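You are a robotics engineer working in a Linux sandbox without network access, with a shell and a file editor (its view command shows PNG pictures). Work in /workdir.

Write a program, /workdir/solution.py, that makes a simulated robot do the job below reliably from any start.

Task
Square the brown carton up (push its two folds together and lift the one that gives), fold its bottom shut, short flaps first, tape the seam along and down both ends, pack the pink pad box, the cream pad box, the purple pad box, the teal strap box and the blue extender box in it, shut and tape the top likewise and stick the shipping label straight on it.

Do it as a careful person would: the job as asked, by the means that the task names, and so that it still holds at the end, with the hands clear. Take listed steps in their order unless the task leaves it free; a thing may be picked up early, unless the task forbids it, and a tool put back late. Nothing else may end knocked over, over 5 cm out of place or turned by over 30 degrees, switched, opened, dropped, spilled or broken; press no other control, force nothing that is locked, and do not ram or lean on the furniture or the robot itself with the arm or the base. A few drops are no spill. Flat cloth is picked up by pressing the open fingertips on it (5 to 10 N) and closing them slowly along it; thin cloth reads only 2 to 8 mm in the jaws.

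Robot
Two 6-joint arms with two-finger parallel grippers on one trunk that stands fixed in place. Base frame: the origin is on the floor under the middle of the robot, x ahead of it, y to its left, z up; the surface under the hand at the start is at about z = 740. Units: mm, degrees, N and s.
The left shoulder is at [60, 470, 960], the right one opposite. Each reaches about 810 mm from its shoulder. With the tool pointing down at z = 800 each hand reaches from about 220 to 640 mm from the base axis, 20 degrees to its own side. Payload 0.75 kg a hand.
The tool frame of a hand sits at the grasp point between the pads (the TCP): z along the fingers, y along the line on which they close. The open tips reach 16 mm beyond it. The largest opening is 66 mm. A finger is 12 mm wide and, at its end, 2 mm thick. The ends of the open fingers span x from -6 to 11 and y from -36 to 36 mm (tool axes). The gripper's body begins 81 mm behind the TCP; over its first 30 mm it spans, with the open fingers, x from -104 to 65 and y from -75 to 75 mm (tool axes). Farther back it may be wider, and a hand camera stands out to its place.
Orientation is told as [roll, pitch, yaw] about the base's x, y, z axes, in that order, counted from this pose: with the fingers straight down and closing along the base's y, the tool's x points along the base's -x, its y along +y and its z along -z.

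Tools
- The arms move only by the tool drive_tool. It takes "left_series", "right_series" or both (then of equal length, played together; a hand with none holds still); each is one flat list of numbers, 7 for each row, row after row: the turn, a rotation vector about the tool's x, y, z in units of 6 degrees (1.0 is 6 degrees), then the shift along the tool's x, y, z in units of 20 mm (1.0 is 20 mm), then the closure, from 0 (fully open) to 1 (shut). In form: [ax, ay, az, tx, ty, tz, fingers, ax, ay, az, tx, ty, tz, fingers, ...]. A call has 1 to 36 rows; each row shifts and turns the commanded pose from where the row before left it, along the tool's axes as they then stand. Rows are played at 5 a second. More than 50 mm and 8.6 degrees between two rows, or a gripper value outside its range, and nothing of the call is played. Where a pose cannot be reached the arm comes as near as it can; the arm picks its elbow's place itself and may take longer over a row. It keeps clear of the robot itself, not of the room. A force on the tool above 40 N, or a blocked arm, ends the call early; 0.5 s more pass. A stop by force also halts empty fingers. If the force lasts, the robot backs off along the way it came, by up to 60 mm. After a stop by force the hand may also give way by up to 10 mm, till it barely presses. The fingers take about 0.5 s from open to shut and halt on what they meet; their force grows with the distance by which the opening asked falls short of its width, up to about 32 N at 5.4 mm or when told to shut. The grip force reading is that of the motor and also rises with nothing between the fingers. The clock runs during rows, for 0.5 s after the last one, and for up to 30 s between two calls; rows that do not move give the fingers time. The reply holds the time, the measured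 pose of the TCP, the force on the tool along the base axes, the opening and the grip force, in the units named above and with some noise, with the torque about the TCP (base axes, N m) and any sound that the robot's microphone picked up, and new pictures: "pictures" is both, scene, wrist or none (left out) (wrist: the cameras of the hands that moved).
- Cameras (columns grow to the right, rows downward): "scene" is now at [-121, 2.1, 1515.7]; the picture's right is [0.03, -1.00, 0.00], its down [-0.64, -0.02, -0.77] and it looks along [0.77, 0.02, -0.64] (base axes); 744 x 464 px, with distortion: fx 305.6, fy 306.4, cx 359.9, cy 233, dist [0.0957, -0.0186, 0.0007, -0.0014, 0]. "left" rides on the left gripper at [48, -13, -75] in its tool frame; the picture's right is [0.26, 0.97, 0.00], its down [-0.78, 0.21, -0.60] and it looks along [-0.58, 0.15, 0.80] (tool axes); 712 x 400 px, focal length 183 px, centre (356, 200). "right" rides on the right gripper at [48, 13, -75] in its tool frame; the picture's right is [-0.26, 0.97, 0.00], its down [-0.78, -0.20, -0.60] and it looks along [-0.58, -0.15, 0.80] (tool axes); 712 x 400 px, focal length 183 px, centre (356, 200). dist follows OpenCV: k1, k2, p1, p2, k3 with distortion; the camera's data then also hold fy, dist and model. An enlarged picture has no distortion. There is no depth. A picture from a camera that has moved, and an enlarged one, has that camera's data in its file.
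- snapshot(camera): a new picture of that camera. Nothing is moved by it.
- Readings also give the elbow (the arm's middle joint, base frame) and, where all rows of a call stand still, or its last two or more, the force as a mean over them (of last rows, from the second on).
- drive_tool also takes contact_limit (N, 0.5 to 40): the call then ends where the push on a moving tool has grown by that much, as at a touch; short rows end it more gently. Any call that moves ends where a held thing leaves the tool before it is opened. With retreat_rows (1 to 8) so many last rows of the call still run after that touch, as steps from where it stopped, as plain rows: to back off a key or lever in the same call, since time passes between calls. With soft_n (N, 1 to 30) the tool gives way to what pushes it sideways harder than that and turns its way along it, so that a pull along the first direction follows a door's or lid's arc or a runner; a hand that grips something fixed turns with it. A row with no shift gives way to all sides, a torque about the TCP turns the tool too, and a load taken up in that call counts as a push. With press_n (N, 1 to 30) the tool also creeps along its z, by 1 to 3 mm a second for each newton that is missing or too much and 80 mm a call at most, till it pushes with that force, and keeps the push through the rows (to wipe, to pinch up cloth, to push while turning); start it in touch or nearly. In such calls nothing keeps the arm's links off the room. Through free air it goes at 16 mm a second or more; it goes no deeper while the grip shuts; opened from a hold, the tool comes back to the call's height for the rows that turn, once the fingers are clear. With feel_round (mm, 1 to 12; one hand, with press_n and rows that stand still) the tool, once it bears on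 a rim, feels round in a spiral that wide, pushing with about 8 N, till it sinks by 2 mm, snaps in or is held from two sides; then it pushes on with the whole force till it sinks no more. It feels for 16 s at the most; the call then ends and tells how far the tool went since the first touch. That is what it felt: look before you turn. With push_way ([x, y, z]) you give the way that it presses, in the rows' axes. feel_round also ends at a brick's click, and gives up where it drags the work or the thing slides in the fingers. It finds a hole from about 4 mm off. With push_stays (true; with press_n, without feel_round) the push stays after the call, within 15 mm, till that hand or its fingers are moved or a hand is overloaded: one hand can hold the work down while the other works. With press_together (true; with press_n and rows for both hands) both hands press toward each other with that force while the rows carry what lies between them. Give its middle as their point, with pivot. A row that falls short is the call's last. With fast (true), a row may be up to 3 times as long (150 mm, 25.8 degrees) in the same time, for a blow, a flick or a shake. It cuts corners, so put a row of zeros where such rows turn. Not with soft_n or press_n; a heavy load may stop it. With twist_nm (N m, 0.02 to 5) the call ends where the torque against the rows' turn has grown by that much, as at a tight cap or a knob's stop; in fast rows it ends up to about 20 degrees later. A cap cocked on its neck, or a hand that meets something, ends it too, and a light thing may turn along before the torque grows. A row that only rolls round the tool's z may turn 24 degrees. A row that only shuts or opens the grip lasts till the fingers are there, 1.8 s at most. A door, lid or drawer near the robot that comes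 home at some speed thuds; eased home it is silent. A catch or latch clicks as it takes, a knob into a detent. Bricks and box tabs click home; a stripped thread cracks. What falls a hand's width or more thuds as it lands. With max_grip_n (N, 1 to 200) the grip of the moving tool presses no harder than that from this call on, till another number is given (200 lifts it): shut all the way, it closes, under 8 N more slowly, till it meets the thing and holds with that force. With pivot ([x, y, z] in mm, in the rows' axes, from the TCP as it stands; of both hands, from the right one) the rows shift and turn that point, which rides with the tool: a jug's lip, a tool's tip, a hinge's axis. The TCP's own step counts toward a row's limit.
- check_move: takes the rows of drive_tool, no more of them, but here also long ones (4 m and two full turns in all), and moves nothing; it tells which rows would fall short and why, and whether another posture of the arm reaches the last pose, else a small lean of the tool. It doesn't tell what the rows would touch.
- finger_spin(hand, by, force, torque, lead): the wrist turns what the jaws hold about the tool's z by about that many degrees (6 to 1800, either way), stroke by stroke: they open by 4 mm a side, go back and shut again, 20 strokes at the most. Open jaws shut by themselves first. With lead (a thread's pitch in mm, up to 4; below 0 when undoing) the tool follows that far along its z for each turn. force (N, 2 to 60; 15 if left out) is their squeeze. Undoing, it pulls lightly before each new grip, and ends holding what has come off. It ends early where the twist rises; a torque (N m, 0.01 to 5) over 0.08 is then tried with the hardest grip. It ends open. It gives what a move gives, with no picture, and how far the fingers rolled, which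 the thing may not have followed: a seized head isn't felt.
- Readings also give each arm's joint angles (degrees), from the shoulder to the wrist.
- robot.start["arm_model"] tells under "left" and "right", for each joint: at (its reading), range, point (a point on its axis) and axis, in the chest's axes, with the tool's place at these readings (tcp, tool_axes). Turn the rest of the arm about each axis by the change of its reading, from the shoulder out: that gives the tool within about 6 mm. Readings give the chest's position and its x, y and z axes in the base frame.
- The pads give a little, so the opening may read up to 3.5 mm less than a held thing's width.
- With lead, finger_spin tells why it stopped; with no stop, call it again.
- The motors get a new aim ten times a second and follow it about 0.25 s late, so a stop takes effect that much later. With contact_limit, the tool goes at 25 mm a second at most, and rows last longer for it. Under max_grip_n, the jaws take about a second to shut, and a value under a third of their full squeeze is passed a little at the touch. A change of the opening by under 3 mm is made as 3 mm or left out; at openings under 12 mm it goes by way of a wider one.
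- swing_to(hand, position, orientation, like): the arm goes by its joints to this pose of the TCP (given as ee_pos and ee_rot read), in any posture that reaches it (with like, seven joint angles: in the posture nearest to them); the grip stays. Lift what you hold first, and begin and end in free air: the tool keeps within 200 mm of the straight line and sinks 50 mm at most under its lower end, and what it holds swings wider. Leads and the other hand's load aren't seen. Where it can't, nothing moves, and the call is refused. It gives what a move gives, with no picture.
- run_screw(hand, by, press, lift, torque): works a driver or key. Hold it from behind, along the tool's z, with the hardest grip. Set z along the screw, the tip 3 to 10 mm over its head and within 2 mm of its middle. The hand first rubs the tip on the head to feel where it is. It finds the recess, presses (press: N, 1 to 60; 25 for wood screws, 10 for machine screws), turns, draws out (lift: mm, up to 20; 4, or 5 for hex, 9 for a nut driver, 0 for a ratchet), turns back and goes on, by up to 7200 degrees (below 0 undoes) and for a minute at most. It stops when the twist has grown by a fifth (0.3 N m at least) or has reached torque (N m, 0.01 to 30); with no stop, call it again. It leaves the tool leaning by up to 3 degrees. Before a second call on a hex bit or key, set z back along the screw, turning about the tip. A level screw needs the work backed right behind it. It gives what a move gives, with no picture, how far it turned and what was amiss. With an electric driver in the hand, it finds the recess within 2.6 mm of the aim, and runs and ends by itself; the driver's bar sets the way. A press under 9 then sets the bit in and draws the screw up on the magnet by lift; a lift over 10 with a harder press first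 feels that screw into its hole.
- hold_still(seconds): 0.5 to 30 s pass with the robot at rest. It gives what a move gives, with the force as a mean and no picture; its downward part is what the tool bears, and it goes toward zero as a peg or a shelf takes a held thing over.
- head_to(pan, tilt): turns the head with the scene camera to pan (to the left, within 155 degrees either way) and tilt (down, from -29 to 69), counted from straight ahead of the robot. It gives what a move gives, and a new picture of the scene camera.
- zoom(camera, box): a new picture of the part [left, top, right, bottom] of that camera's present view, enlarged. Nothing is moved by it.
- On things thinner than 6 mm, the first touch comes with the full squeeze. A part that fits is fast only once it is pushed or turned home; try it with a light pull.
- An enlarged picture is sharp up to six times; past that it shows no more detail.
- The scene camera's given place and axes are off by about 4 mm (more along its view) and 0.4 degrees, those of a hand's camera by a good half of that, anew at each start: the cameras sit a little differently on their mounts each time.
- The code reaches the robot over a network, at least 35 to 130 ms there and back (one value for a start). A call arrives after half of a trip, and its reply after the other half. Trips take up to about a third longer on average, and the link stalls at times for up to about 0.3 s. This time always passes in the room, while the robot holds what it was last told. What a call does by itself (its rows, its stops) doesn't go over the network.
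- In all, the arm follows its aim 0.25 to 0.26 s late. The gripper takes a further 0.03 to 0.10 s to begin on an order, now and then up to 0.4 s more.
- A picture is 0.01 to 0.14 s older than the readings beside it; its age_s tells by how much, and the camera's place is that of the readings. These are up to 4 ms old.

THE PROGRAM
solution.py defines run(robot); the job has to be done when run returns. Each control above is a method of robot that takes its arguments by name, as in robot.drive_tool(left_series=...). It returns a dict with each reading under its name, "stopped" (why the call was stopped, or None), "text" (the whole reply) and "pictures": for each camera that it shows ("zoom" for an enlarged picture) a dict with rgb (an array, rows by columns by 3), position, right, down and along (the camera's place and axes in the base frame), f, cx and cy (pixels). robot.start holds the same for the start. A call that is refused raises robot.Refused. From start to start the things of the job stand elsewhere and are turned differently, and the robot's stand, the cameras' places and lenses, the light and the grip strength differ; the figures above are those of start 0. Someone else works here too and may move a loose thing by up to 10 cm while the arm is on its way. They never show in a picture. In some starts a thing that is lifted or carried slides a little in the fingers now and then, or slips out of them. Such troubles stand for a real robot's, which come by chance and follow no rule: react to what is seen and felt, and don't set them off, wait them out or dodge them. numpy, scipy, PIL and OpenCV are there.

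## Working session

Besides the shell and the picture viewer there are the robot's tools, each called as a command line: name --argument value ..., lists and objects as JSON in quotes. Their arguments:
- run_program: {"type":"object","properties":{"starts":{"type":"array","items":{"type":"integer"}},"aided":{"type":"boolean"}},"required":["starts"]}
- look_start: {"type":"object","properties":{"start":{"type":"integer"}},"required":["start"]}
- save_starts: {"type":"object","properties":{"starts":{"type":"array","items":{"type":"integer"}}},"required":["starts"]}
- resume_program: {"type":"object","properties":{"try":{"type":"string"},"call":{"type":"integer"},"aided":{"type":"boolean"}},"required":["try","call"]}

Start 0 reads:
clock: 0.0
left_ee_pos: [366.6, 201.8, 1007.0]
left_ee_rot: [0.3, 0.6, 0.0]
left_force: [-0.1, -0.1, 0.8]
left_torque: [0.02, 0.02, -0.03]
left_gripper_width: 65.9
left_gripper_force: 0.1
left_joint angles: [41.1, 10.3, 0.0, 86.9, 0.2, 83.4, 41.0]
left_elbow: [143.9, 396.0, 1244.8]
right_ee_pos: [348.5, -62.1, 994.7]
right_ee_rot: [-0.7, 0.5, 0.1]
right_force: [-0.5, 0.2, -0.3]
right_torque: [-0.01, 0.05, -0.03]
right_gripper_width: 65.9
right_gripper_force: 0.1
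right_joint angles: [54.7, 30.2, 0.0, 58.8, 0.0, 91.9, 54.6]
right_elbow: [177.0, -305.0, 1189.0]
chest position: [0.1, 0.0, 960.2]
chest axes: [[1.0, 0.0004, 0.0], [-0.0004, 1.0, 0.0], [0.0, 0.0, 1.0]]
head pan, tilt: [1.4, 39.9]
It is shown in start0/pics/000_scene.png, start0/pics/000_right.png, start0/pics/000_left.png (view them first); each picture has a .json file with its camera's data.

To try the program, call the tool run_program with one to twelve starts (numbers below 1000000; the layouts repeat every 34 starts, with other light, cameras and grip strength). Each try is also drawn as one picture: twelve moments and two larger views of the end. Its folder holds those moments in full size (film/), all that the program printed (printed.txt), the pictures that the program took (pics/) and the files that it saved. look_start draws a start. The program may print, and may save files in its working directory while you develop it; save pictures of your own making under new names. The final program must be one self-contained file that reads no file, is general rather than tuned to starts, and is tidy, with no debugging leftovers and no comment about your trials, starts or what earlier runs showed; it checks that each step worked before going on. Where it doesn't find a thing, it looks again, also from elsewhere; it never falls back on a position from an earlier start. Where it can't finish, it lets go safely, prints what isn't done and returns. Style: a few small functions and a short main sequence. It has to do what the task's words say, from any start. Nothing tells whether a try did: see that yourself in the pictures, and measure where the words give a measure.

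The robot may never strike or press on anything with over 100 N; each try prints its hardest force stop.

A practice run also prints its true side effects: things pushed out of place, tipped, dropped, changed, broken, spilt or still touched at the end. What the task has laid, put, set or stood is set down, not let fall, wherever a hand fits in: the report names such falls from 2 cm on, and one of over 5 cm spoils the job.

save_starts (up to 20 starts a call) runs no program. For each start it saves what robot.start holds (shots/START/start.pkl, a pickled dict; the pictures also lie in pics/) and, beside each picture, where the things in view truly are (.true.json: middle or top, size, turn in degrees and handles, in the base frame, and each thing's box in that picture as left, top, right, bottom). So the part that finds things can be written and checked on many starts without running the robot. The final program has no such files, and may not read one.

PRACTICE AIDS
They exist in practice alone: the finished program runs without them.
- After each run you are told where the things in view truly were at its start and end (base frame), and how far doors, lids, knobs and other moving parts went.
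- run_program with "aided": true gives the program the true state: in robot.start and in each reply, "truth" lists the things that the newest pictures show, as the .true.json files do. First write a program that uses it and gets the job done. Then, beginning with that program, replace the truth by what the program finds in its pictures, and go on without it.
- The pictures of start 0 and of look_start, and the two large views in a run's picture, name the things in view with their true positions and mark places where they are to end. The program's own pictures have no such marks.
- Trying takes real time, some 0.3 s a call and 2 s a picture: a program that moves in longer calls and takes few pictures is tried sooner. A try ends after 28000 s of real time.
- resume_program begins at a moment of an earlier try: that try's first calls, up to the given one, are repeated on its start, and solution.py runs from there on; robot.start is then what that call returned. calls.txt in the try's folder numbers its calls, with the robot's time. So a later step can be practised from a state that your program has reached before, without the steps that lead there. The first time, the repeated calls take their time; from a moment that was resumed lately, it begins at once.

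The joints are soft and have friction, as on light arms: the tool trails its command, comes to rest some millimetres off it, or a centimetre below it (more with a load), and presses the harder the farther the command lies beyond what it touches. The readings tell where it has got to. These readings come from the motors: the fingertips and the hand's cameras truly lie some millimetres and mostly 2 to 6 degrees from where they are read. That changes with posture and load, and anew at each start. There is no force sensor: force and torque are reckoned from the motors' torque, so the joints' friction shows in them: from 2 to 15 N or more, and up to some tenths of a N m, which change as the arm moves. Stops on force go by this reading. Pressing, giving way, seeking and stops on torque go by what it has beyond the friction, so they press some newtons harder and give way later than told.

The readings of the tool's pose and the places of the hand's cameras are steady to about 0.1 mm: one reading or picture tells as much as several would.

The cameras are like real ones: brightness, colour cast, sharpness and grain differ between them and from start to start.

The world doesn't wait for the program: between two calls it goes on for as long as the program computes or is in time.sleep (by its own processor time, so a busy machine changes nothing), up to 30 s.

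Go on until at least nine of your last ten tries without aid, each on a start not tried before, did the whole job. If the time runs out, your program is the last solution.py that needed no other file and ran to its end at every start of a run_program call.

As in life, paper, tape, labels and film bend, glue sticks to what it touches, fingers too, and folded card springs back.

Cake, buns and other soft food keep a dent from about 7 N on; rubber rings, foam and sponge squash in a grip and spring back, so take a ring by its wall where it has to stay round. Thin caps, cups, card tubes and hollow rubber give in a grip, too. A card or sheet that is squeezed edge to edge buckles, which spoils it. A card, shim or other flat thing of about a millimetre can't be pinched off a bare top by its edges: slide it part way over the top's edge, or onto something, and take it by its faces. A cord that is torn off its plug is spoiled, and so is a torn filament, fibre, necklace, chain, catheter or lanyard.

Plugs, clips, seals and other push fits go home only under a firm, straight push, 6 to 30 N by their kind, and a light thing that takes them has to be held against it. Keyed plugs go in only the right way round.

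```bash
cd /workdir; ls -laR . | head -50; cat start0/pics/*.json; nproc; free -g; python3 --version
```

```text
.:
total 16
drwxr-xr-x  4 agent agent 4096 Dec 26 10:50 .
drwxr-xr-x 22 root  root  4096 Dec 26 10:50 ..
drwxr-xr-x  2 agent agent 4096 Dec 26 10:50 pics
drwxr-xr-x  3 agent agent 4096 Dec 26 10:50 start0

./pics:
total 8
drwxr-xr-x 2 agent agent 4096 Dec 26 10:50 .
drwxr-xr-x 4 agent agent 4096 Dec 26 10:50 ..

./start0:
total 12
drwxr-xr-x 3 agent agent 4096 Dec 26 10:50 .
drwxr-xr-x 4 agent agent 4096 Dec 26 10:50 ..
drwxr-xr-x 2 agent agent 4096 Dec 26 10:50 pics

./start0/pics:
total 1252
drwxr-xr-x 2 agent agent   4096 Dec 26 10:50 .
drwxr-xr-x 3 agent agent   4096 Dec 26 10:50 ..
-rw-r--r-- 1 agent agent    196 Jan  1  1970 000_left.json
-rw-r--r-- 1 agent agent 432346 Jan  1  1970 000_left.png
-rw-r--r-- 1 agent agent    196 Jan  1  1970 000_right.json
-rw-r--r-- 1 agent agent 370493 Jan  1  1970 000_right.png
-rw-r--r-- 1 agent agent    274 Jan  1  1970 000_scene.json
-rw-r--r-- 1 agent agent 451341 Jan  1  1970 000_scene.png
{"position": [319.9, 187.5, 1083.0], "right": [-0.2554, 0.9668, 0.0078], "down": [0.7816, 0.2017, 0.5903], "along": [0.5691, 0.1568, -0.8072], "f": 182.7, "cx": 356.0, "cy": 200.0, "age_s": 0.052}{"position": [300.5, -49.2, 1068.8], "right": [0.2535, 0.9673, -0.0136], "down": [0.781, -0.1963, 0.593], "along": [0.5708, -0.1609, -0.8051], "f": 182.7, "cx": 356.0, "cy": 200.0, "age_s": 0.035}{"position": [-121.0, 2.1, 1515.7], "right": [0.0257, -0.9997, 0.0], "down": [-0.6411, -0.0165, -0.7673], "along": [0.7671, 0.0197, -0.6413], "f": 305.6, "cx": 359.9, "cy": 233.0, "fy": 306.4, "dist": [0.0957, -0.0186, 0.0007, -0.0014, 0], "model": "radial", "age_s": 0.022}2
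               total        used        free      shared  buff/cache   available
Mem:               3           0           3           0           0           3
Swap:              0           0           0
Python 3.13.15
```

View /workdir/start0/pics/000_scene.png

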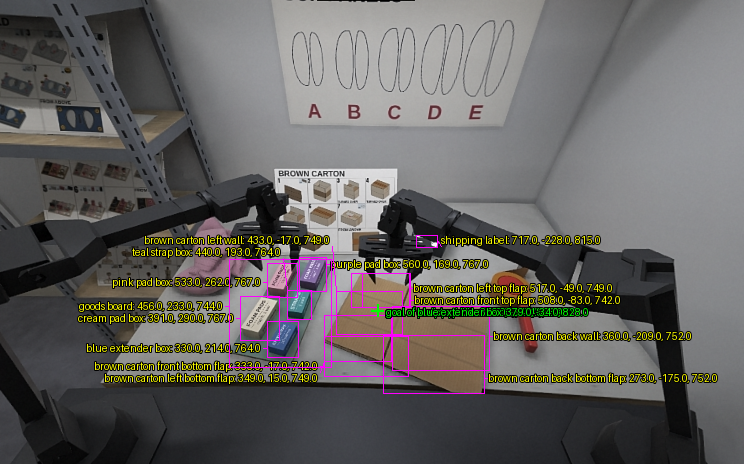

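View /workdir/start0/pics/000_left.png

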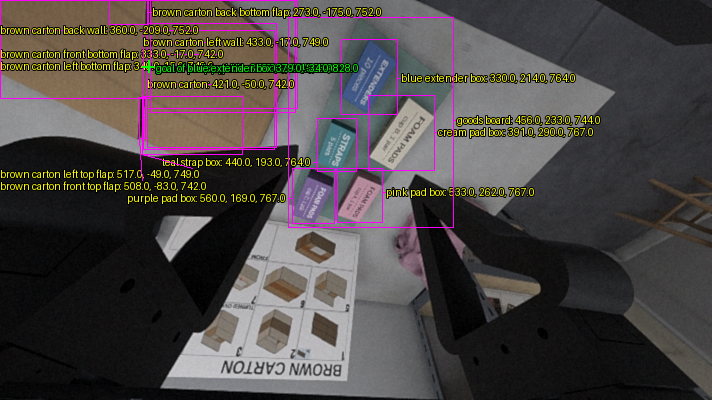

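View /workdir/start0/pics/000_right.png

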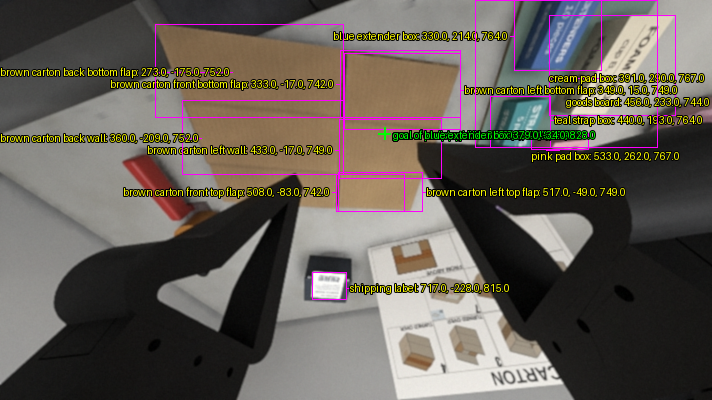

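save_starts --starts '[0,1,2,3,4,5,6,7,8,9,10,11,12,13,14,15,16,17,18,19]'

```text
shots/0: start.pkl, pics/000_scene.true.json, pics/000_right.true.json, pics/000_left.true.json
shots/1: start.pkl, pics/000_scene.true.json, pics/000_right.true.json, pics/000_left.true.json
shots/2: start.pkl, pics/000_scene.true.json, pics/000_right.true.json, pics/000_left.true.json
shots/3: start.pkl, pics/000_scene.true.json, pics/000_right.true.json, pics/000_left.true.json
shots/4: start.pkl, pics/000_scene.true.json, pics/000_right.true.json, pics/000_left.true.json
shots/5: start.pkl, pics/000_scene.true.json, pics/000_right.true.json, pics/000_left.true.json
shots/6: start.pkl, pics/000_scene.true.json, pics/000_right.true.json, pics/000_left.true.json
shots/7: start.pkl, pics/000_scene.true.json, pics/000_right.true.json, pics/000_left.true.json
shots/8: start.pkl, pics/000_scene.true.json, pics/000_right.true.json, pics/000_left.true.json
shots/9: start.pkl, pics/000_scene.true.json, pics/000_right.true.json, pics/000_left.true.json
shots/10: start.pkl, pics/000_scene.true.json, pics/000_right.true.json, pics/000_left.true.json
shots/11: start.pkl, pics/000_scene.true.json, pics/000_right.true.json, pics/000_left.true.json
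shots/12: start.pkl, pics/000_scene.true.json, pics/000_right.true.json, pics/000_left.true.json
shots/13: start.pkl, pics/000_scene.true.json, pics/000_right.true.json, pics/000_left.true.json
shots/14: start.pkl, pics/000_scene.true.json, pics/000_right.true.json, pics/000_left.true.json
shots/15: start.pkl, pics/000_scene.true.json, pics/000_right.true.json, pics/000_left.true.json
shots/16: start.pkl, pics/000_scene.true.json, pics/000_right.true.json, pics/000_left.true.json
shots/17: start.pkl, pics/000_scene.true.json, pics/000_right.true.json, pics/000_left.true.json
shots/18: start.pkl, pics/000_scene.true.json, pics/000_right.true.json, pics/000_left.true.json
shots/19: start.pkl, pics/000_scene.true.json, pics/000_right.true.json, pics/000_left.true.json
```

look_start --start 1

```text
clock: 0.0
left_ee_pos: [392.1, 348.8, 1040.1]
left_ee_rot: [0.2, 0.6, -0.1]
left_force: [0.3, 0.5, -0.2]
left_torque: [-0.02, -0.09, -0.03]
left_gripper_width: 65.9
left_gripper_force: 0.0
left_joint angles: [20.0, -0.6, 0.0, 94.6, 0.1, 86.7, 19.9]
left_elbow: [113.0, 450.9, 1261.0]
right_ee_pos: [289.7, -12.6, 1005.2]
right_ee_rot: [-0.7, 0.3, 0.1]
right_force: [-0.7, -0.1, -1.0]
right_torque: [0.05, -0.01, -0.02]
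right_gripper_width: 65.9
right_gripper_force: 0.1
right_joint angles: [63.3, 33.7, 0.0, 50.9, 0.0, 96.2, 63.2]
right_elbow: [157.0, -277.1, 1176.9]
chest position: [-0.0, 0.0, 960.0]
chest axes: [[1.0, 0.0, 0.0], [0.0, 1.0, 0.0], [0.0, 0.0, 1.0]]
head pan, tilt: [1.8, 43.3]
pictures: runs/002_start1/pics/000_scene.png, runs/002_start1/pics/000_right.png, runs/002_start1/pics/000_left.png
```

```bash
cd /workdir; ls -R shots/0 runs; cat shots/0/pics/000_scene.true.json; python3 -c "
import pickle
d=pickle.load(open('shots/0/start.pkl','rb'))
for k,v in d.items():
    if k=='pictures':
        for c,p in v.items(): print(c,{a:(b if a!='rgb' else b.shape) for a,b in p.items()})
    else: print(k,repr(v))
"
```

```text
runs:
002_start1

runs/002_start1:
pics

runs/002_start1/pics:
000_left.json
000_left.png
000_right.json
000_right.png
000_scene.json
000_scene.png

shots/0:
pics
start.pkl

shots/0/pics:
000_left.json
000_left.png
000_left.true.json
000_right.json
000_right.png
000_right.true.json
000_scene.json
000_scene.png
000_scene.true.json
{"time_s": 0.0, "things": [{"name": "brown carton", "centre": [421.0, -50.0, 742.0], "size": [240.0, 101.0, 4.0], "yaw": -111.0, "tilt": 0, "foot_top_z": [740.0, 743.0]}, {"name": "pink pad box", "centre": [533.0, 262.0, 767.0], "size": [105.0, 52.0, 38.0], "yaw": -9.0, "tilt": 0, "foot_top_z": [748.0, 786.0], "box": [267, 263, 297, 297]}, {"name": "brown carton inside", "top": [379.0, -34.0, 828.0], "size": [228.0, 158.0], "yaw": -111.0}, {"name": "cream pad box", "centre": [391.0, 290.0, 767.0], "size": [105.0, 52.0, 38.0], "yaw": -14.0, "tilt": 0, "foot_top_z": [748.0, 786.0], "box": [240, 296, 279, 340]}, {"name": "purple pad box", "centre": [560.0, 169.0, 767.0], "size": [105.0, 52.0, 38.0], "yaw": -11.0, "tilt": 0, "foot_top_z":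 [748.0, 786.0], "box": [299, 257, 326, 291]}, {"name": "teal strap box", "centre": [440.0, 193.0, 764.0], "size": [75.0, 45.0, 32.0], "yaw": -8.0, "tilt": 0, "foot_top_z": [748.0, 780.0], "box": [287, 290, 311, 319]}, {"name": "blue extender box", "centre": [330.0, 214.0, 764.0], "size": [75.0, 45.0, 32.0], "yaw": -15.0, "tilt": 0, "foot_top_z": [748.0, 780.0], "box": [267, 321, 298, 357]}, {"name": "shipping label", "centre": [717.0, -228.0, 815.0], "size": [76.0, 114.0, 0.0], "yaw": -115.0, "tilt": 0, "foot_top_z": [814.0, 816.0], "box": [416, 235, 437, 247]}, {"name": "brown carton front bottom flap", "centre": [333.0, -17.0, 742.0], "handles": [[314.0, 32.0, 742.0]], "moves": "turns", "axis": [0.36, 0.93, 0.0], "pivot": [373.0, -32.0, 742.0], "now": 0.0, "shut_open": [90.0, 0.0], "box": [324, 336, 408, 376]}, {"name": "brown carton left bottom flap", "centre": [349.0, 15.0, 749.0], "handles": [[307.0, 2.0, 750.0]], "moves": "turns", "axis": [-0.36, -0.93, 0.03], "pivot": [390.0, -1.0, 749.0], "now": 0.0, "shut_open": [90.0, 0.0], "box": [324, 315, 391, 361]}, {"name": "brown carton left wall", "centre": [433.0, -17.0, 749.0], "moves": "turns", "axis": [-0.93, 0.36, 0.0], "pivot": [403.0, -97.0, 750.0], "now": 2.0, "shut_open": [90.0, 0.0], "box": [336, 291, 402, 334]}, {"name": "goods board", "centre": [456.0, 233.0, 744.0], "size": [170.0, 350.0, 8.0], "yaw": -101.0, "tilt": 0, "foot_top_z": [740.0, 748.0], "box": [229, 259, 331, 367]}, {"name": "brown carton back bottom flap", "centre": [273.0, -175.0, 752.0], "handles": [[226.0, -200.0, 752.0]], "moves": "turns", "axis": [-0.36, -0.93, 0.0], "pivot": [313.0, -191.0, 752.0], "now": 0.0, "shut_open": [90.0, 0.0], "box": [383, 335, 484, 393]}, {"name": "brown carton back wall", "centre": [360.0, -209.0, 752.0], "moves":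 "turns", "axis": [-0.93, 0.36, 0.0], "pivot": [318.0, -321.0, 750.0], "now": 178.0, "shut_open": [90.0, 0.0], "box": [392, 306, 489, 370]}, {"name": "brown carton left top flap", "centre": [517.0, -49.0, 749.0], "handles": [[550.0, -61.0, 749.0]], "moves": "turns", "axis": [0.36, 0.93, -0.03], "pivot": [477.0, -34.0, 749.0], "now": 0.0, "shut_open": [90.0, 0.0], "box": [351, 273, 409, 307]}, {"name": "brown carton front top flap", "centre": [508.0, -83.0, 742.0], "handles": [[541.0, -96.0, 742.0]], "moves": "turns", "axis": [-0.36, -0.93, 0.0], "pivot": [468.0, -68.0, 742.0], "now": 0.0, "shut_open": [90.0, 0.0], "box": [362, 273, 410, 307]}]}stopped None
text 'clock: 0.0\nleft_ee_pos: [366.6, 201.8, 1007.0]\nleft_ee_rot: [0.3, 0.6, 0.0]\nleft_force: [-0.1, -0.1, 0.8]\nleft_torque: [0.02, 0.02, -0.03]\nleft_gripper_width: 65.9\nleft_gripper_force: 0.1\nleft_joint angles: [41.1, 10.3, 0.0, 86.9, 0.2, 83.4, 41.0]\nleft_elbow: [143.9, 396.0, 1244.8]\nright_ee_pos: [348.5, -62.1, 994.7]\nright_ee_rot: [-0.7, 0.5, 0.1]\nright_force: [-0.5, 0.2, -0.3]\nright_torque: [-0.01, 0.05, -0.03]\nright_gripper_width: 65.9\nright_gripper_force: 0.1\nright_joint angles: [54.7, 30.2, 0.0, 58.8, 0.0, 91.9, 54.6]\nright_elbow: [177.0, -305.0, 1189.0]\nchest position: [0.1, 0.0, 960.2]\nchest axes: [[1.0, 0.0004, 0.0], [-0.0004, 1.0, 0.0], [0.0, 0.0, 1.0]]\nhead pan, tilt: [1.4, 39.9]'
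clock 0.0
left_ee_pos [366.6, 201.8, 1007.0]
left_ee_rot [0.3, 0.6, 0.0]
left_force [-0.1, -0.1, 0.8]
left_torque [0.02, 0.02, -0.03]
left_gripper_width 65.9
left_gripper_force 0.1
left_joint angles [41.1, 10.3, 0.0, 86.9, 0.2, 83.4, 41.0]
left_elbow [143.9, 396.0, 1244.8]
right_ee_pos [348.5, -62.1, 994.7]
right_ee_rot [-0.7, 0.5, 0.1]
right_force [-0.5, 0.2, -0.3]
right_torque [-0.01, 0.05, -0.03]
right_gripper_width 65.9
right_gripper_force 0.1
right_joint angles [54.7, 30.2, 0.0, 58.8, 0.0, 91.9, 54.6]
right_elbow [177.0, -305.0, 1189.0]
chest position [0.1, 0.0, 960.2]
chest axes [[1.0, 0.0004, 0.0], [-0.0004, 1.0, 0.0], [0.0, 0.0, 1.0]]
head pan, tilt [1.4, 39.9]
scene {'position': array([-121. ,    2.1, 1515.7]), 'right': array([ 0.0257, -0.9997,  0.    ]), 'down': array([-0.6411, -0.0165, -0.7673]), 'along': array([ 0.7671,  0.0197, -0.6413]), 'f': 305.6, 'cx': 359.9, 'cy': 233.0, 'fy': 306.4, 'dist': array([ 0.0957, -0.0186,  0.0007, -0.0014,  0.    ]), 'model': 'radial', 'age_s': 0.022, 'rgb': (464, 744, 3)}
right {'position': array([ 300.5,  -49.2, 1068.8]), 'right': array([ 0.2535,  0.9673, -0.0136]), 'down': array([ 0.781 , -0.1963,  0.593 ]), 'along': array([ 0.5708, -0.1609, -0.8051]), 'f': 182.7, 'cx': 356.0, 'cy': 200.0, 'age_s': 0.035, 'rgb': (400, 712, 3)}
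left {'position': array([ 319.9,  187.5, 1083. ]), 'right': array([-0.2554,  0.9668,  0.0078]), 'down': array([0.7816, 0.2017, 0.5903]), 'along': array([ 0.5691,  0.1568, -0.8072]), 'f': 182.7, 'cx': 356.0, 'cy': 200.0, 'age_s': 0.052, 'rgb': (400, 712, 3)}
arm_model {'left': {'at': [41.11, 10.31, 0.0, 86.92, 0.19, 83.41, 40.99], 'range': [[-175.0, 175.0], [-104.0, 70.0], [0.0, 0.0], [2.0, 178.0], [-175.0, 175.0], [-105.0, 126.0], [-175.0, 175.0]], 'point': [[60.0, 470.0, -48.0], [60.0, 470.0, 0.0], [60.0, 470.0, 0.0], [144.6, 396.2, 284.5], [294.1, 265.7, 259.3], [368.8, 200.5, 246.8], [367.7, 201.0, 142.0]], 'axis': [[0.0, 0.0, -1.0], [0.6575, 0.7534, 0.0], [0.0, 0.0, 0.0], [0.6575, 0.7534, 0.0], [-0.7475, 0.6523, 0.1258], [0.6572, 0.7537, -0.0033], [0.0105, -0.0048, 0.9999]], 'slides': [False, False, False, False, False, False, False], 'tcp': [366.8, 201.5, 47.0], 'tool_axes': [[-1.0, 0.0009, 0.0097], [0.0009, 1.0, 0.0048], [-0.0097, 0.0048, -0.9999]]}, 'right': {'at': [54.73, 30.24, 0.0, 58.78, 0.0, 91.87, 54.56], 'range': [[-175.0, 175.0], [-104.0, 70.0], [0.0, 0.0], [2.0, 178.0], [-175.0, 175.0], [-105.0, 126.0], [-175.0, 175.0]], 'point': [[60.0, -470.0, -48.1], [60.0, -470.0, 0.0], [60.0, -470.0, 0.0], [176.9, -304.6, 229.2], [292.4, -141.4, 232.6], [350.1, -59.7, 234.3], [349.2, -61.1, 129.6]], 'axis': [[0.0, 0.0, 1.0], [-0.8165, 0.5774, 0.0], [0.0, 0.0, 0.0], [-0.8165, 0.5774, 0.0], [0.5773, 0.8163, 0.0171], [-0.8165, 0.5774, -0.0001], [-0.0089, -0.0126, -0.9999]], 'slides': [False, False, False, False, False, False, False], 'tcp': [348.4, -62.3, 34.6], 'tool_axes': [[-1.0, -0.0022, 0.0081], [-0.0023, 0.9999, -0.0126], [-0.0081, -0.0126, -0.9999]]}}
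```

save_starts --starts '[20,21,22,23,24,25,26,27,28,29,30,31,32,33]'

```text
shots/20: start.pkl, pics/000_scene.true.json, pics/000_right.true.json, pics/000_left.true.json
shots/21: start.pkl, pics/000_scene.true.json, pics/000_right.true.json, pics/000_left.true.json
shots/22: start.pkl, pics/000_scene.true.json, pics/000_right.true.json, pics/000_left.true.json
shots/23: start.pkl, pics/000_scene.true.json, pics/000_right.true.json, pics/000_left.true.json
shots/24: start.pkl, pics/000_scene.true.json, pics/000_right.true.json, pics/000_left.true.json
shots/25: start.pkl, pics/000_scene.true.json, pics/000_right.true.json, pics/000_left.true.json
shots/26: start.pkl, pics/000_scene.true.json, pics/000_right.true.json, pics/000_left.true.json
shots/27: start.pkl, pics/000_scene.true.json, pics/000_right.true.json, pics/000_left.true.json
shots/28: start.pkl, pics/000_scene.true.json, pics/000_right.true.json, pics/000_left.true.json
shots/29: start.pkl, pics/000_scene.true.json, pics/000_right.true.json, pics/000_left.true.json
shots/30: start.pkl, pics/000_scene.true.json, pics/000_right.true.json, pics/000_left.true.json
shots/31: start.pkl, pics/000_scene.true.json, pics/000_right.true.json, pics/000_left.true.json
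shots/32: start.pkl, pics/000_scene.true.json, pics/000_right.true.json, pics/000_left.true.json
shots/33: start.pkl, pics/000_scene.true.json, pics/000_right.true.json, pics/000_left.true.json
```

```bash
cd /workdir; mkdir -p dev view; python3 -c "
import json,pickle
from PIL import Image
import numpy as np
for s in range(34):
    T={}
    for c in ['scene','left','right']:
        for t in json.load(open(f'shots/{s}/pics/000_{c}.true.json'))['things']: T[t['name']]=t
    def g(n): 
        t=T.get(n); 
        return (t['centre'],t.get('yaw')) if t else None
    print(s,g('brown carton'),T['brown carton']['size'],g('goods board'),g('shipping label'),[ (n,T[n]['centre'],T[n].get('yaw'),T[n].get('size')) for n in T if not n.startswith('brown carton') and 'box' not in n and n not in('goods board','shipping label')])
ims=[Image.fromarray(pickle.load(open(f'shots/{s}/start.pkl','rb'))['pictures']['scene']['rgb']).crop((120,140,620,440)) for s in range(34)]
for k in range(3):
    W=Image.new('RGB',(1500,1200))
    for i,im in enumerate(ims[k*12:k*12+12]): W.paste(im,((i%3)*500,(i//3)*300))
    W.save(f'view/sheet{k}.png')
"
```

```text
0 ([421.0, -50.0, 742.0], -111.0) [240.0, 101.0, 4.0] ([456.0, 233.0, 744.0], -101.0) ([717.0, -228.0, 815.0], -115.0) []
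1 ([406.0, 25.0, 742.0], -87.0) [240.0, 101.0, 4.0] ([439.0, 293.0, 744.0], -92.0) ([678.0, -259.0, 815.0], -103.0) []Traceback (most recent call last):
  File "<string>", line 12, in <module>
    print(s,g('brown carton'),T['brown carton']['size'],g('goods board'),g('shipping label'),[ (n,T[n]['centre'],T[n].get('yaw'),T[n].get('size')) for n in T if not n.startswith('brown carton') and 'box' not in n and n not in('goods board','shipping label')])
                              ~^^^^^^^^^^^^^^^^
KeyError: 'brown carton'
```

View /workdir/view/sheet0.png

```text
The path /workdir/view/sheet0.png does not exist. Please provide a valid path.
```

```bash
cd /workdir; python3 -c "
import json,pickle
from PIL import Image
import numpy as np
for s in range(34):
    T={}
    for c in ['scene','left','right']:
        for t in json.load(open(f'shots/{s}/pics/000_{c}.true.json'))['things']: T[t['name']]=t
    def g(n): 
        t=T.get(n); 
        return (t.get('centre',t.get('top')),t.get('yaw')) if t else None
    print(s,g('brown carton'),g('brown carton inside'),g('goods board'),g('shipping label'),[ (n,T[n]['centre'],T[n].get('yaw'),T[n].get('size')) for n in T if not n.startswith('brown carton') and 'box' not in n and n not in('goods board','shipping label')])
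ims=[Image.fromarray(pickle.load(open(f'shots/{s}/start.pkl','rb'))['pictures']['scene']['rgb']).crop((120,140,620,440)) for s in range(34)]
for k in range(3):
    W=Image.new('RGB',(1500,1200))
    for i,im in enumerate(ims[k*12:k*12+12]): W.paste(im,((i%3)*500,(i//3)*300))
    W.save(f'view/sheet{k}.png')
"
```

```text
0 ([421.0, -50.0, 742.0], -111.0) ([379.0, -34.0, 828.0], -111.0) ([456.0, 233.0, 744.0], -101.0) ([717.0, -228.0, 815.0], -115.0) []
1 ([406.0, 25.0, 742.0], -87.0) ([361.0, 23.0, 828.0], -87.0) ([439.0, 293.0, 744.0], -92.0) ([678.0, -259.0, 815.0], -103.0) []
2 None ([355.0, -146.0, 828.0], -100.0) ([423.0, 127.0, 744.0], -90.0) ([582.0, -370.0, 815.0], -97.0) []
3 ([474.0, -86.0, 742.0], -83.0) ([430.0, -92.0, 828.0], -83.0) ([495.0, 180.0, 744.0], -90.0) ([682.0, -334.0, 815.0], -95.0) []
4 ([444.0, -70.0, 742.0], -79.0) ([400.0, -78.0, 828.0], -79.0) ([491.0, 181.0, 744.0], 86.0) ([688.0, -292.0, 815.0], -105.0) []
5 ([427.0, -69.0, 742.0], -77.0) ([383.0, -79.0, 828.0], -77.0) ([465.0, 165.0, 744.0], 91.0) ([717.0, -289.0, 815.0], -70.0) []
6 ([420.0, -65.0, 742.0], -90.0) ([375.0, -65.0, 828.0], -90.0) ([423.0, 240.0, 744.0], -89.0) ([654.0, -275.0, 815.0], -90.0) []
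7 None ([375.0, -155.0, 828.0], -81.0) ([487.0, 150.0, 744.0], -70.0) ([661.0, -323.0, 815.0], -85.0) []
8 None ([440.0, 35.0, 828.0], -109.0) ([538.0, 338.0, 744.0], -91.0) ([662.0, -172.0, 815.0], -84.0) []
9 ([456.0, 27.0, 742.0], -94.0) ([412.0, 30.0, 828.0], -94.0) ([495.0, 280.0, 744.0], -90.0) ([685.0, -223.0, 815.0], -94.0) []
10 ([470.0, -165.0, 742.0], -90.0) ([425.0, -165.0, 828.0], -90.0) ([495.0, 130.0, 744.0], -90.0) ([704.0, -375.0, 815.0], -90.0) []
11 None ([439.0, 9.0, 828.0], -86.0) ([495.0, 280.0, 744.0], -90.0) ([680.0, -203.0, 815.0], -104.0) []
12 ([409.0, -73.0, 742.0], -81.0) ([365.0, -80.0, 828.0], -81.0) ([486.0, 204.0, 744.0], -70.0) ([685.0, -276.0, 815.0], -90.0) []
13 None ([402.0, -84.0, 828.0], -93.0) ([446.0, 237.0, 744.0], -86.0) ([686.0, -273.0, 815.0], -72.0) []
14 ([396.0, 6.0, 742.0], -76.0) ([352.0, -5.0, 828.0], -76.0) ([445.0, 280.0, 744.0], -90.0) ([693.0, -231.0, 815.0], -97.0) []
15 None ([411.0, -207.0, 828.0], -94.0) ([435.0, 109.0, 744.0], 90.0) ([708.0, -387.0, 815.0], -114.0) []
16 ([368.0, 72.0, 742.0], -81.0) ([324.0, 65.0, 828.0], -81.0) ([434.0, 317.0, 744.0], 85.0) ([607.0, -150.0, 815.0], -128.0) []
17 ([405.0, -45.0, 742.0], -77.0) ([361.0, -55.0, 828.0], -77.0) ([428.0, 243.0, 744.0], -74.0) ([697.0, -250.0, 815.0], -93.0) []
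18 ([396.0, -60.0, 742.0], -102.0) ([353.0, -51.0, 828.0], -102.0) None ([665.0, -313.0, 815.0], -98.0) []
19 ([490.0, -12.0, 742.0], -90.0) ([445.0, -12.0, 828.0], -90.0) ([459.0, 263.0, 744.0], 92.0) ([729.0, -234.0, 815.0], -53.0) []
20 None ([437.0, -67.0, 828.0], -77.0) ([447.0, 199.0, 744.0], -84.0) ([716.0, -280.0, 815.0], -95.0) []
21 None ([391.0, -189.0, 828.0], -81.0) ([459.0, 63.0, 744.0], 85.0) ([702.0, -352.0, 815.0], -114.0) []
22 ([454.0, -33.0, 742.0], -76.0) ([411.0, -43.0, 828.0], -76.0) ([445.0, 230.0, 744.0], -90.0) ([718.0, -292.0, 815.0], -82.0) []
23 None ([429.0, -36.0, 828.0], -110.0) None ([727.0, -264.0, 815.0], -102.0) [('red tape gun', [487.0, -432.0, 769.0], 3.0, [307.0, 125.0, 58.0])]
24 ([400.0, 4.0, 742.0], -87.0) ([356.0, 1.0, 828.0], -87.0) ([450.0, 313.0, 744.0], 81.0) ([644.0, -183.0, 815.0], -69.0) []
25 ([406.0, -25.0, 742.0], -81.0) ([362.0, -32.0, 828.0], -81.0) ([445.0, 230.0, 744.0], -90.0) ([719.0, -289.0, 815.0], -87.0) []
26 None ([379.0, -159.0, 828.0], -84.0) None ([672.0, -327.0, 815.0], -71.0) [('label feeder', [696.0, -318.0, 777.0], -71.0, [120.0, 118.0, 75.0])]
27 None ([426.0, -123.0, 828.0], -100.0) ([490.0, 113.0, 744.0], -94.0) ([685.0, -367.0, 815.0], -98.0) []
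28 ([420.0, 35.0, 742.0], -90.0) ([375.0, 35.0, 828.0], -90.0) ([445.0, 330.0, 744.0], -90.0) ([654.0, -175.0, 815.0], -90.0) []
29 ([473.0, -84.0, 742.0], -87.0) ([429.0, -87.0, 828.0], -87.0) ([443.0, 211.0, 744.0], -89.0) ([683.0, -275.0, 815.0], -98.0) []
30 ([409.0, -88.0, 742.0], -95.0) ([365.0, -84.0, 828.0], -95.0) ([447.0, 237.0, 744.0], -87.0) ([714.0, -300.0, 815.0], -65.0) []
31 None ([379.0, -19.0, 828.0], -83.0) ([445.0, 230.0, 744.0], -90.0) ([695.0, -305.0, 815.0], -86.0) []
32 ([432.0, -159.0, 742.0], -114.0) ([392.0, -140.0, 828.0], -114.0) None ([698.0, -383.0, 815.0], -75.0) []
33 ([470.0, -115.0, 742.0], -90.0) ([425.0, -115.0, 828.0], -90.0) ([526.0, 131.0, 744.0], 102.0) ([704.0, -325.0, 815.0], -90.0) []
```

View /workdir/view/sheet0.png

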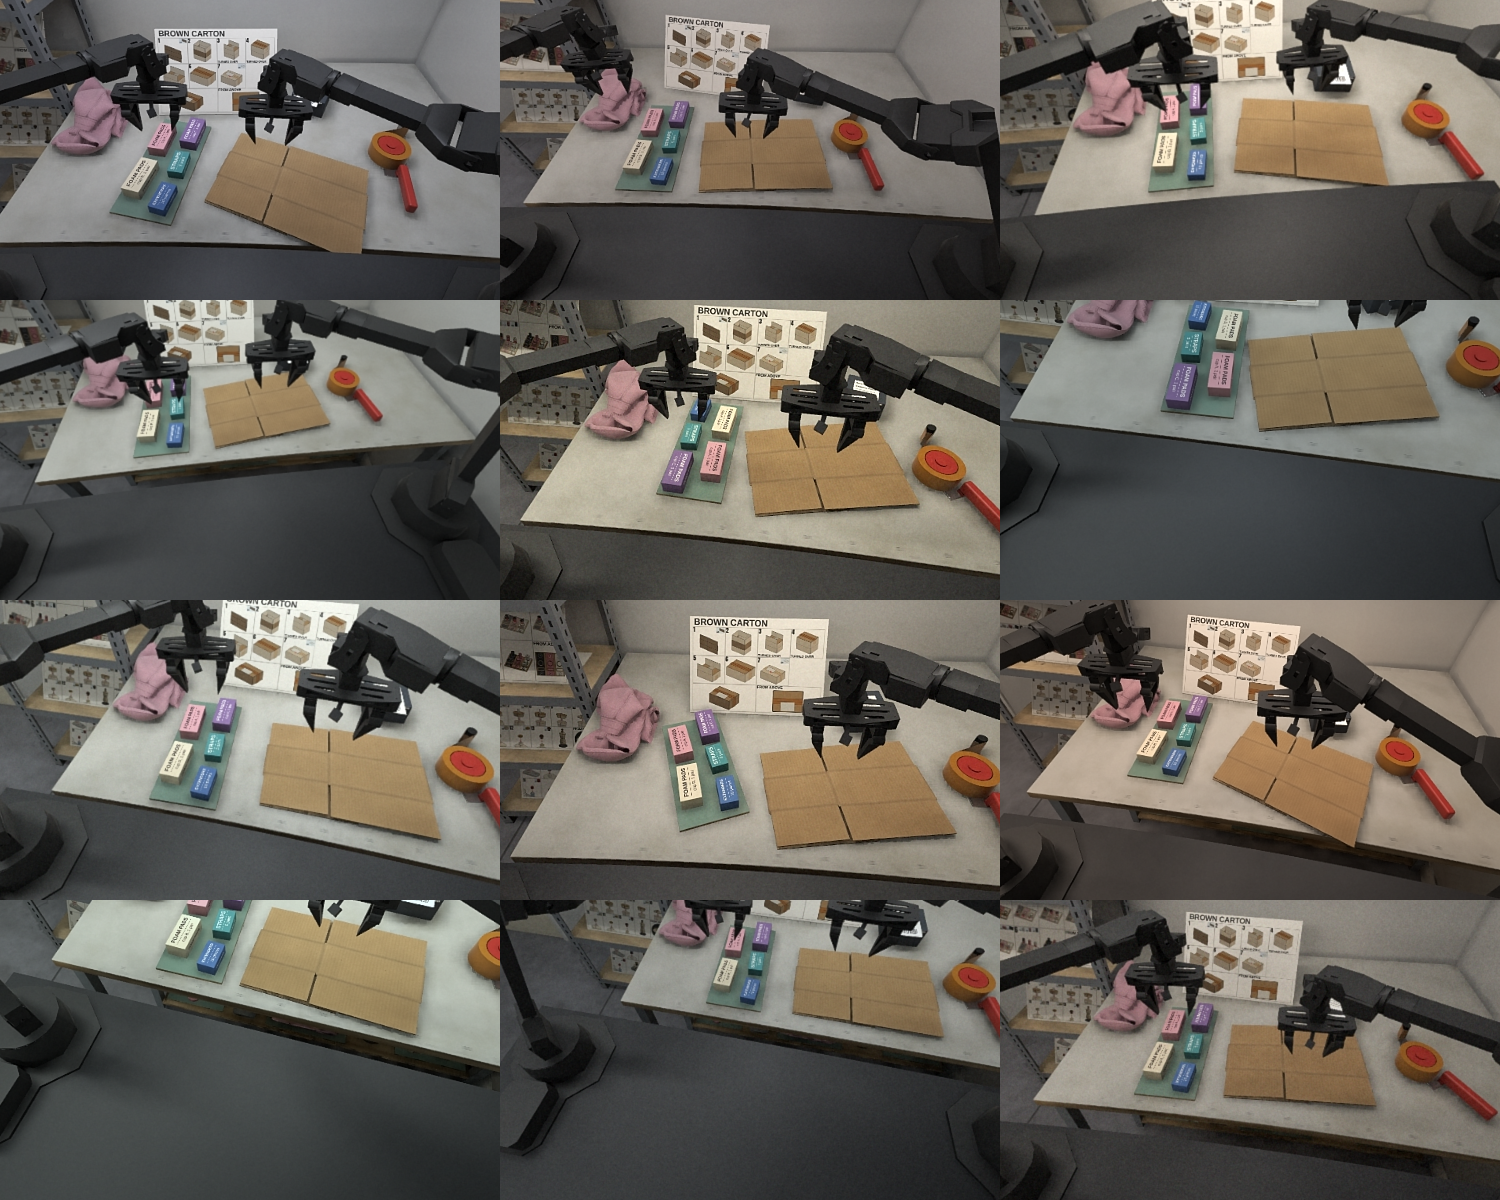

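```bash
cd /workdir; cat > dev/base.py <<'EOF'
import numpy as np, json
from scipy.spatial.transform import Rotation as Rot
R0=np.diag([-1.0,1.0,-1.0])
def rot_of(rpy): return Rot.from_euler('xyz',rpy,degrees=True).as_matrix()@R0
def rpy_of(R): return Rot.from_matrix(R@R0.T).as_euler('xyz',degrees=True)
def project(pic,P):
    d=np.atleast_2d(np.asarray(P,float))-pic['position']
    z=d@pic['along']; x=d@pic['right']/z; y=d@pic['down']/z
    if 'dist' in pic:
        k1,k2,p1,p2,k3=pic['dist']; r2=x*x+y*y; s=1+k1*r2+k2*r2**2+k3*r2**3
        x,y=x*s+2*p1*x*y+p2*(r2+2*x*x),y*s+p1*(r2+2*y*y)+2*p2*x*y
    return np.stack([pic['cx']+pic['f']*x,pic['cy']+pic.get('fy',pic['f'])*y],1)
EOF
cat dev/base.py > solution.py; cat >> solution.py <<'EOF'
def run(robot):
    print([m for m in dir(robot) if not m.startswith('_')])
    r=robot.swing_to(hand='left',position=[250,420,1050],orientation=[0,0,0]); print(r['text'])
    r=robot.swing_to(hand='right',position=[200,-300,1100],orientation=[0,0,0]); print(r['text'])
    r=robot.head_to(pan=0,tilt=45); print(r['text']); print(json.dumps(r.get('truth')))
    pic=r['pictures']['scene']
    for P,w in (([850,0,860],70),([850,0,860],40),([717,-228,800],30),([480,-430,770],60),([430,-120,750],100),([456,233,760],70)):
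        c=project(pic,P)[0]
        box=[int(c[0]-w),int(c[1]-w*.75),int(c[0]+w),int(c[1]+w*.75)]
        z=robot.zoom(camera='scene',box=box); print(box,z['text'],z['pictures']['zoom']['rgb'].shape,{k:v for k,v in z['pictures']['zoom'].items() if k!='rgb'})
EOF
```

```text
(no output)
```

run_program --starts '[0]' --aided true

```text
start 0: the program ran to its end; ended at 5 s after 9 calls; force stops 0; side effects: none; picture: runs/004_start0/film.png
truly, at the start (base frame, mm): brown carton middle [421.0, -50.0, 742.0], turned -111.0 degrees; pink pad box middle [533.0, 262.0, 767.0], turned -9.0 degrees; brown carton inside top [379.0, -34.0, 828.0], turned -111.0 degrees; cream pad box middle [391.0, 290.0, 767.0], turned -14.0 degrees; purple pad box middle [560.0, 169.0, 767.0], turned -11.0 degrees; teal strap box middle [440.0, 193.0, 764.0], turned -8.0 degrees; blue extender box middle [330.0, 214.0, 764.0], turned -15.0 degrees; shipping label middle [717.0, -228.0, 815.0], turned -115.0 degrees; brown carton front bottom flap middle [333.0, -17.0, 742.0], turned to 0.0 degrees (shut 90.0, open 0.0); brown carton left bottom flap middle [349.0, 15.0, 749.0], turned to 0.0 degrees (shut 90.0, open 0.0); brown carton left wall middle [433.0, -17.0, 749.0], turned to 2.0 degrees (shut 90.0, open 0.0); goods board middle [456.0, 233.0, 744.0], turned -101.0 degrees; brown carton back bottom flap middle [273.0, -175.0, 752.0], turned to 0.0 degrees (shut 90.0, open 0.0); brown carton back wall middle [360.0, -209.0, 752.0], turned to 178.0 degrees (shut 90.0, open 0.0); brown carton left top flap middle [517.0, -49.0, 749.0], turned to 0.0 degrees (shut 90.0, open 0.0); brown carton front top flap middle [508.0, -83.0, 742.0], turned to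 0.0 degrees (shut 90.0, open 0.0)
truly, at the end (base frame, mm): brown carton middle [421.0, -50.0, 742.0], turned -111.0 degrees; pink pad box middle [533.0, 262.0, 767.0], turned -9.0 degrees; brown carton inside top [379.0, -34.0, 828.0], turned -111.0 degrees; cream pad box middle [391.0, 290.0, 767.0], turned -14.0 degrees; purple pad box middle [560.0, 169.0, 767.0], turned -11.0 degrees; teal strap box middle [440.0, 193.0, 764.0], turned -8.0 degrees; blue extender box middle [330.0, 214.0, 764.0], turned -15.0 degrees; shipping label middle [717.0, -228.0, 815.0], turned -115.0 degrees; brown carton back bottom flap middle [273.0, -175.0, 752.0], turned to 0.0 degrees (shut 90.0, open 0.0); brown carton back wall middle [360.0, -209.0, 752.0], turned to 178.0 degrees (shut 90.0, open 0.0); goods board middle [456.0, 233.0, 744.0], turned -101.0 degrees; brown carton back top flap middle [448.0, -242.0, 752.0], turned to 0.0 degrees (shut 90.0, open 0.0)
truly, parts that move: brown carton front bottom flap turns from 90 (shut) to 0 (open) degrees: 0 at the start, 0 to 0 on the way, 0 at the end; brown carton left bottom flap turns from 90 (shut) to 0 (open) degrees: 0 at the start, 0 to 0 on the way, 0 at the end; brown carton left wall turns from 90 (shut) to 0 (open) degrees: 2 at the start, 2 to 2 on the way, 2 at the end; brown carton back bottom flap turns from 90 (shut) to 0 (open) degrees: 0 at the start, 0 to 0 on the way, 0 at the end; brown carton back wall turns from 90 (shut) to 0 (open) degrees: 178 at the start, 178 to 178 on the way, 178 at the end; brown carton left top flap turns from 90 (shut) to 0 (open) degrees: 0 at the start, 0 to 0 on the way, 0 at the end; brown carton front top flap turns from 90 (shut) to 0 (open) degrees: 0 at the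 start, 0 to 0 on the way, 0 at the end; brown carton back top flap turns from 90 (shut) to 0 (open) degrees: 0 at the start, 0 to 0 on the way, 0 at the end
52.0], "moves": "turns", "axis": [-0.93, 0.36, 0.0], "pivot": [318.0, -321.0, 750.0], "now": 178.0, "shut_open": [90.0, 0.0]}, {"name": "goods board", "centre": [456.0, 233.0, 744.0], "size": [170.0, 350.0, 8.0], "yaw": -101.0, "tilt": 0, "foot_top_z": [740.0, 748.0]}, {"name": "brown carton back top flap", "centre": [448.0, -242.0, 752.0], "handles": [[481.0, -254.0, 752.0]], "moves": "turns", "axis": [0.36, 0.93, 0.0], "pivot": [408.0, -227.0, 752.0], "now": 0.0, "shut_open": [90.0, 0.0]}]
[289, 118, 429, 223] 4.47 times; it has an f, cx and cy of its own (462, 744, 3) {'position': array([-124.8,   -0. , 1508.2]), 'right': array([-6.e-04, -1.e+00,  0.e+00]), 'down': array([-7.069e-01,  4.000e-04, -7.073e-01]), 'along': array([ 7.073e-01, -4.000e-04, -7.069e-01]), 'f': 1364.9, 'cx': 375.5, 'cy': 506.2, 'age_s': 0.045}
[319, 141, 399, 201] 7.79 times; it has an f, cx and cy of its own (462, 744, 3) {'position': array([-124.8,   -0. , 1508.2]), 'right': array([-6.e-04, -1.e+00,  0.e+00]), 'down': array([-7.069e-01,  4.000e-04, -7.073e-01]), 'along': array([ 7.073e-01, -4.000e-04, -7.069e-01]), 'f': 2381.4, 'cx': 378.6, 'cy': 709.4, 'age_s': 0.035}
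[393, 184, 453, 229] 10.34 times; it has an f, cx and cy of its own (462, 744, 3) {'position': array([-124.8,   -0. , 1508.2]), 'right': array([-6.e-04, -1.e+00,  0.e+00]), 'down': array([-7.069e-01,  4.000e-04, -7.073e-01]), 'along': array([ 7.073e-01, -4.000e-04, -7.069e-01]), 'f': 3158.7, 'cx': -276.5, 'cy': 503.1, 'age_s': 0.036}
[440, 219, 560, 309] 5.20 times; it has an f, cx and cy of its own (462, 744, 3) {'position': array([-124.8,   -0. , 1508.2]), 'right': array([-6.e-04, -1.e+00,  0.e+00]), 'down': array([-7.069e-01,  4.000e-04, -7.073e-01]), 'along': array([ 7.073e-01, -4.000e-04, -7.069e-01]), 'f': 1588.9, 'cx': -337.6, 'cy': 72.1, 'age_s': 0.026}
[299, 205, 499, 355] 3.13 times; it has an f, cx and cy of its own (462, 744, 3) {'position': array([-124.8,   -0. , 1508.2]), 'right': array([-6.e-04, -1.e+00,  0.e+00]), 'down': array([-7.069e-01,  4.000e-04, -7.073e-01]), 'along': array([ 7.073e-01, -4.000e-04, -7.069e-01]), 'f': 956.1, 'cx': 252.8, 'cy': 87.0, 'age_s': 0.049}
[213, 219, 353, 324] 4.44 times; it has an f, cx and cy of its own (462, 744, 3) {'position': array([-124.8,   -0. , 1508.2]), 'right': array([-6.e-04, -1.e+00,  0.e+00]), 'down': array([-7.069e-01,  4.000e-04, -7.073e-01]), 'along': array([ 7.073e-01, -4.000e-04, -7.069e-01]), 'f': 1357.8, 'cx': 706.1, 'cy': 62.0, 'age_s': 0.039}
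```

```bash
cd /workdir; ls -R runs/004_start0; cat runs/004_start0/calls.txt; head -c 3000 runs/004_start0/printed.txt
```

```text
runs/004_start0:
calls.txt
film
film.png
pics
printed.txt
solution.py

runs/004_start0/film:
00_0s.png
01_0s.png
02_0s.png
03_5s.png
04_5s.png
05_5s.png
06_5s.png
07_5s.png
08_5s.png
09_5s.png
10_5s.png
11_5s.png

runs/004_start0/pics:
000_left.json
000_left.png
000_right.json
000_right.png
000_scene.json
000_scene.png
003_scene.json
003_scene.png
004_zoom.json
004_zoom.png
005_zoom.json
005_zoom.png
006_zoom.json
006_zoom.png
007_zoom.json
007_zoom.png
008_zoom.json
008_zoom.png
009_zoom.json
009_zoom.png
1 1.6 s swing_to
2 3.5 s swing_to
3 4.6 s head_to
4 4.7 s zoom
5 4.8 s zoom
6 4.9 s zoom
7 5.0 s zoom
8 5.0 s zoom
9 5.1 s zoom
['Refused', 'start']
clock: 1.6
left_ee_pos: [252.6, 417.9, 1046.5]
left_ee_rot: [0.2, 0.7, 0.0]
left_force: [8.8, -3.7, 3.8]
left_torque: [-0.16, -0.27, 0.03]
left_gripper_width: 65.9
left_gripper_force: 0.0
left_joint angles: [15.2, -30.0, 0.0, 120.6, 0.0, 90.0, 15.1]
left_elbow: [-35.0, 495.9, 1249.9]
right_ee_pos: [348.7, -62.4, 994.7]
right_ee_rot: [-0.8, 0.3, 0.1]
right_force: [-0.5, -1.1, -0.6]
right_torque: [0.02, 0.07, 0.01]
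right_gripper_width: 65.9
right_gripper_force: 0.0
right_joint angles: [54.8, 30.2, 0.0, 58.8, -0.1, 91.9, 54.6]
right_elbow: [177.0, -305.0, 1189.0]
chest position: [0.1, 0.0, 960.2]
chest axes: [[1.0, 0.0001, 0.0], [-0.0001, 1.0, 0.0], [0.0, 0.0, 1.0]]
head pan, tilt: [1.4, 39.9]
clock: 3.5
left_ee_pos: [251.6, 418.3, 1045.8]
left_ee_rot: [0.2, 0.7, 0.0]
left_force: [8.9, -3.3, 2.1]
left_torque: [-0.14, -0.25, 0.04]
left_gripper_width: 65.9
left_gripper_force: 0.1
left_joint angles: [15.1, -30.1, 0.0, 120.8, 0.0, 90.1, 15.1]
left_elbow: [-34.9, 495.9, 1249.0]
right_ee_pos: [202.1, -296.6, 1096.0]
right_ee_rot: [-0.7, 0.4, 0.2]
right_force: [5.5, 8.3, 5.0]
right_torque: [0.18, -0.29, -0.07]
right_gripper_width: 65.9
right_gripper_force: 0.0
right_joint angles: [50.7, -24.6, 0.0, 107.2, 0.0, 98.2, 50.5]
right_elbow: [15.0, -525.0, 1258.0]
chest position: [0.1, 0.0, 960.2]
chest axes: [[1.0, 0.0, 0.0], [0.0, 1.0, 0.0], [0.0, 0.0, 1.0]]
head pan, tilt: [1.4, 39.9]
clock: 4.6
left_ee_pos: [251.4, 418.5, 1045.7]
left_ee_rot: [0.2, 0.8, 0.0]
left_force: [7.8, -2.7, 1.9]
left_torque: [-0.12, -0.25, 0.07]
left_gripper_width: 65.9
left_gripper_force: 0.1
left_joint angles: [15.1, -30.1, 0.0, 120.8, 0.0, 90.1, 15.1]
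left_elbow: [-34.9, 495.9, 1249.0]
right_ee_pos: [202.0, -296.9, 1095.8]
right_ee_rot: [-0.7, 0.5, 0.1]
right_force: [4.8, 8.2, 4.0]
right_torque: [0.16, -0.23, -0.05]
right_gripper_width: 65.9
right_gripper_force: 0.1
right_joint angles: [50.6, -24.6, 0.0, 107.3, 0.0, 98.2, 50.4]
right_elbow: [15.0, -525.0, 1258.0]
chest position: [0.1, 0.0, 960.2]
chest axes: [[1.0, 0.0, 0.0], [0.0, 1.0, 0.0], [0.0, 0.0, 1.0]]
head pan, tilt: [0.0, 45.0]
[{"name": "brown carton", "centre": [421.0, -50.0, 742.0], "size": [240.0, 101.0, 4.0], "yaw": -111.0, "tilt": 0, "foot_top_z": [740.0, 743.0]}, {"name": "pink pad box", "centre": [533.0, 262.0, 767.0], "size": [105.0, 52.0, 38.0], "yaw": -9.0, "tilt": 0, "foot_top_z": [748.0, 786.0]}, {"name": "brown carton inside", "top": [379.0, -34.0, 828.0], "size": [228.0, 158.0], "yaw": -111.0}, {"name": "cream pad box", "centre": [391.0, 290.0, 767.0], "size": [105.0, 52.0, 38.0], "yaw": -14.0, "tilt": 0, "foot_top_z": [748.0, 786.0]}, {"name": "purple pad box", "centre": [560.0, 169.0, 767.0], "size": [105.0, 52.0, 38.0], "yaw": -11.0, "tilt": 0, "foot_top_z": [748.0, 786.0]}, {"name": "teal strap box", "centre": [440.0, 193.0, 764.0], "size": [75.0, 45.0, 32.0], "yaw": -8.0, "tilt": 0, "foot_top_z": [748.0, 780.0]}, {"name": "blue extender box", "centre": [330.0, 214.0, 764.0], "size":
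```

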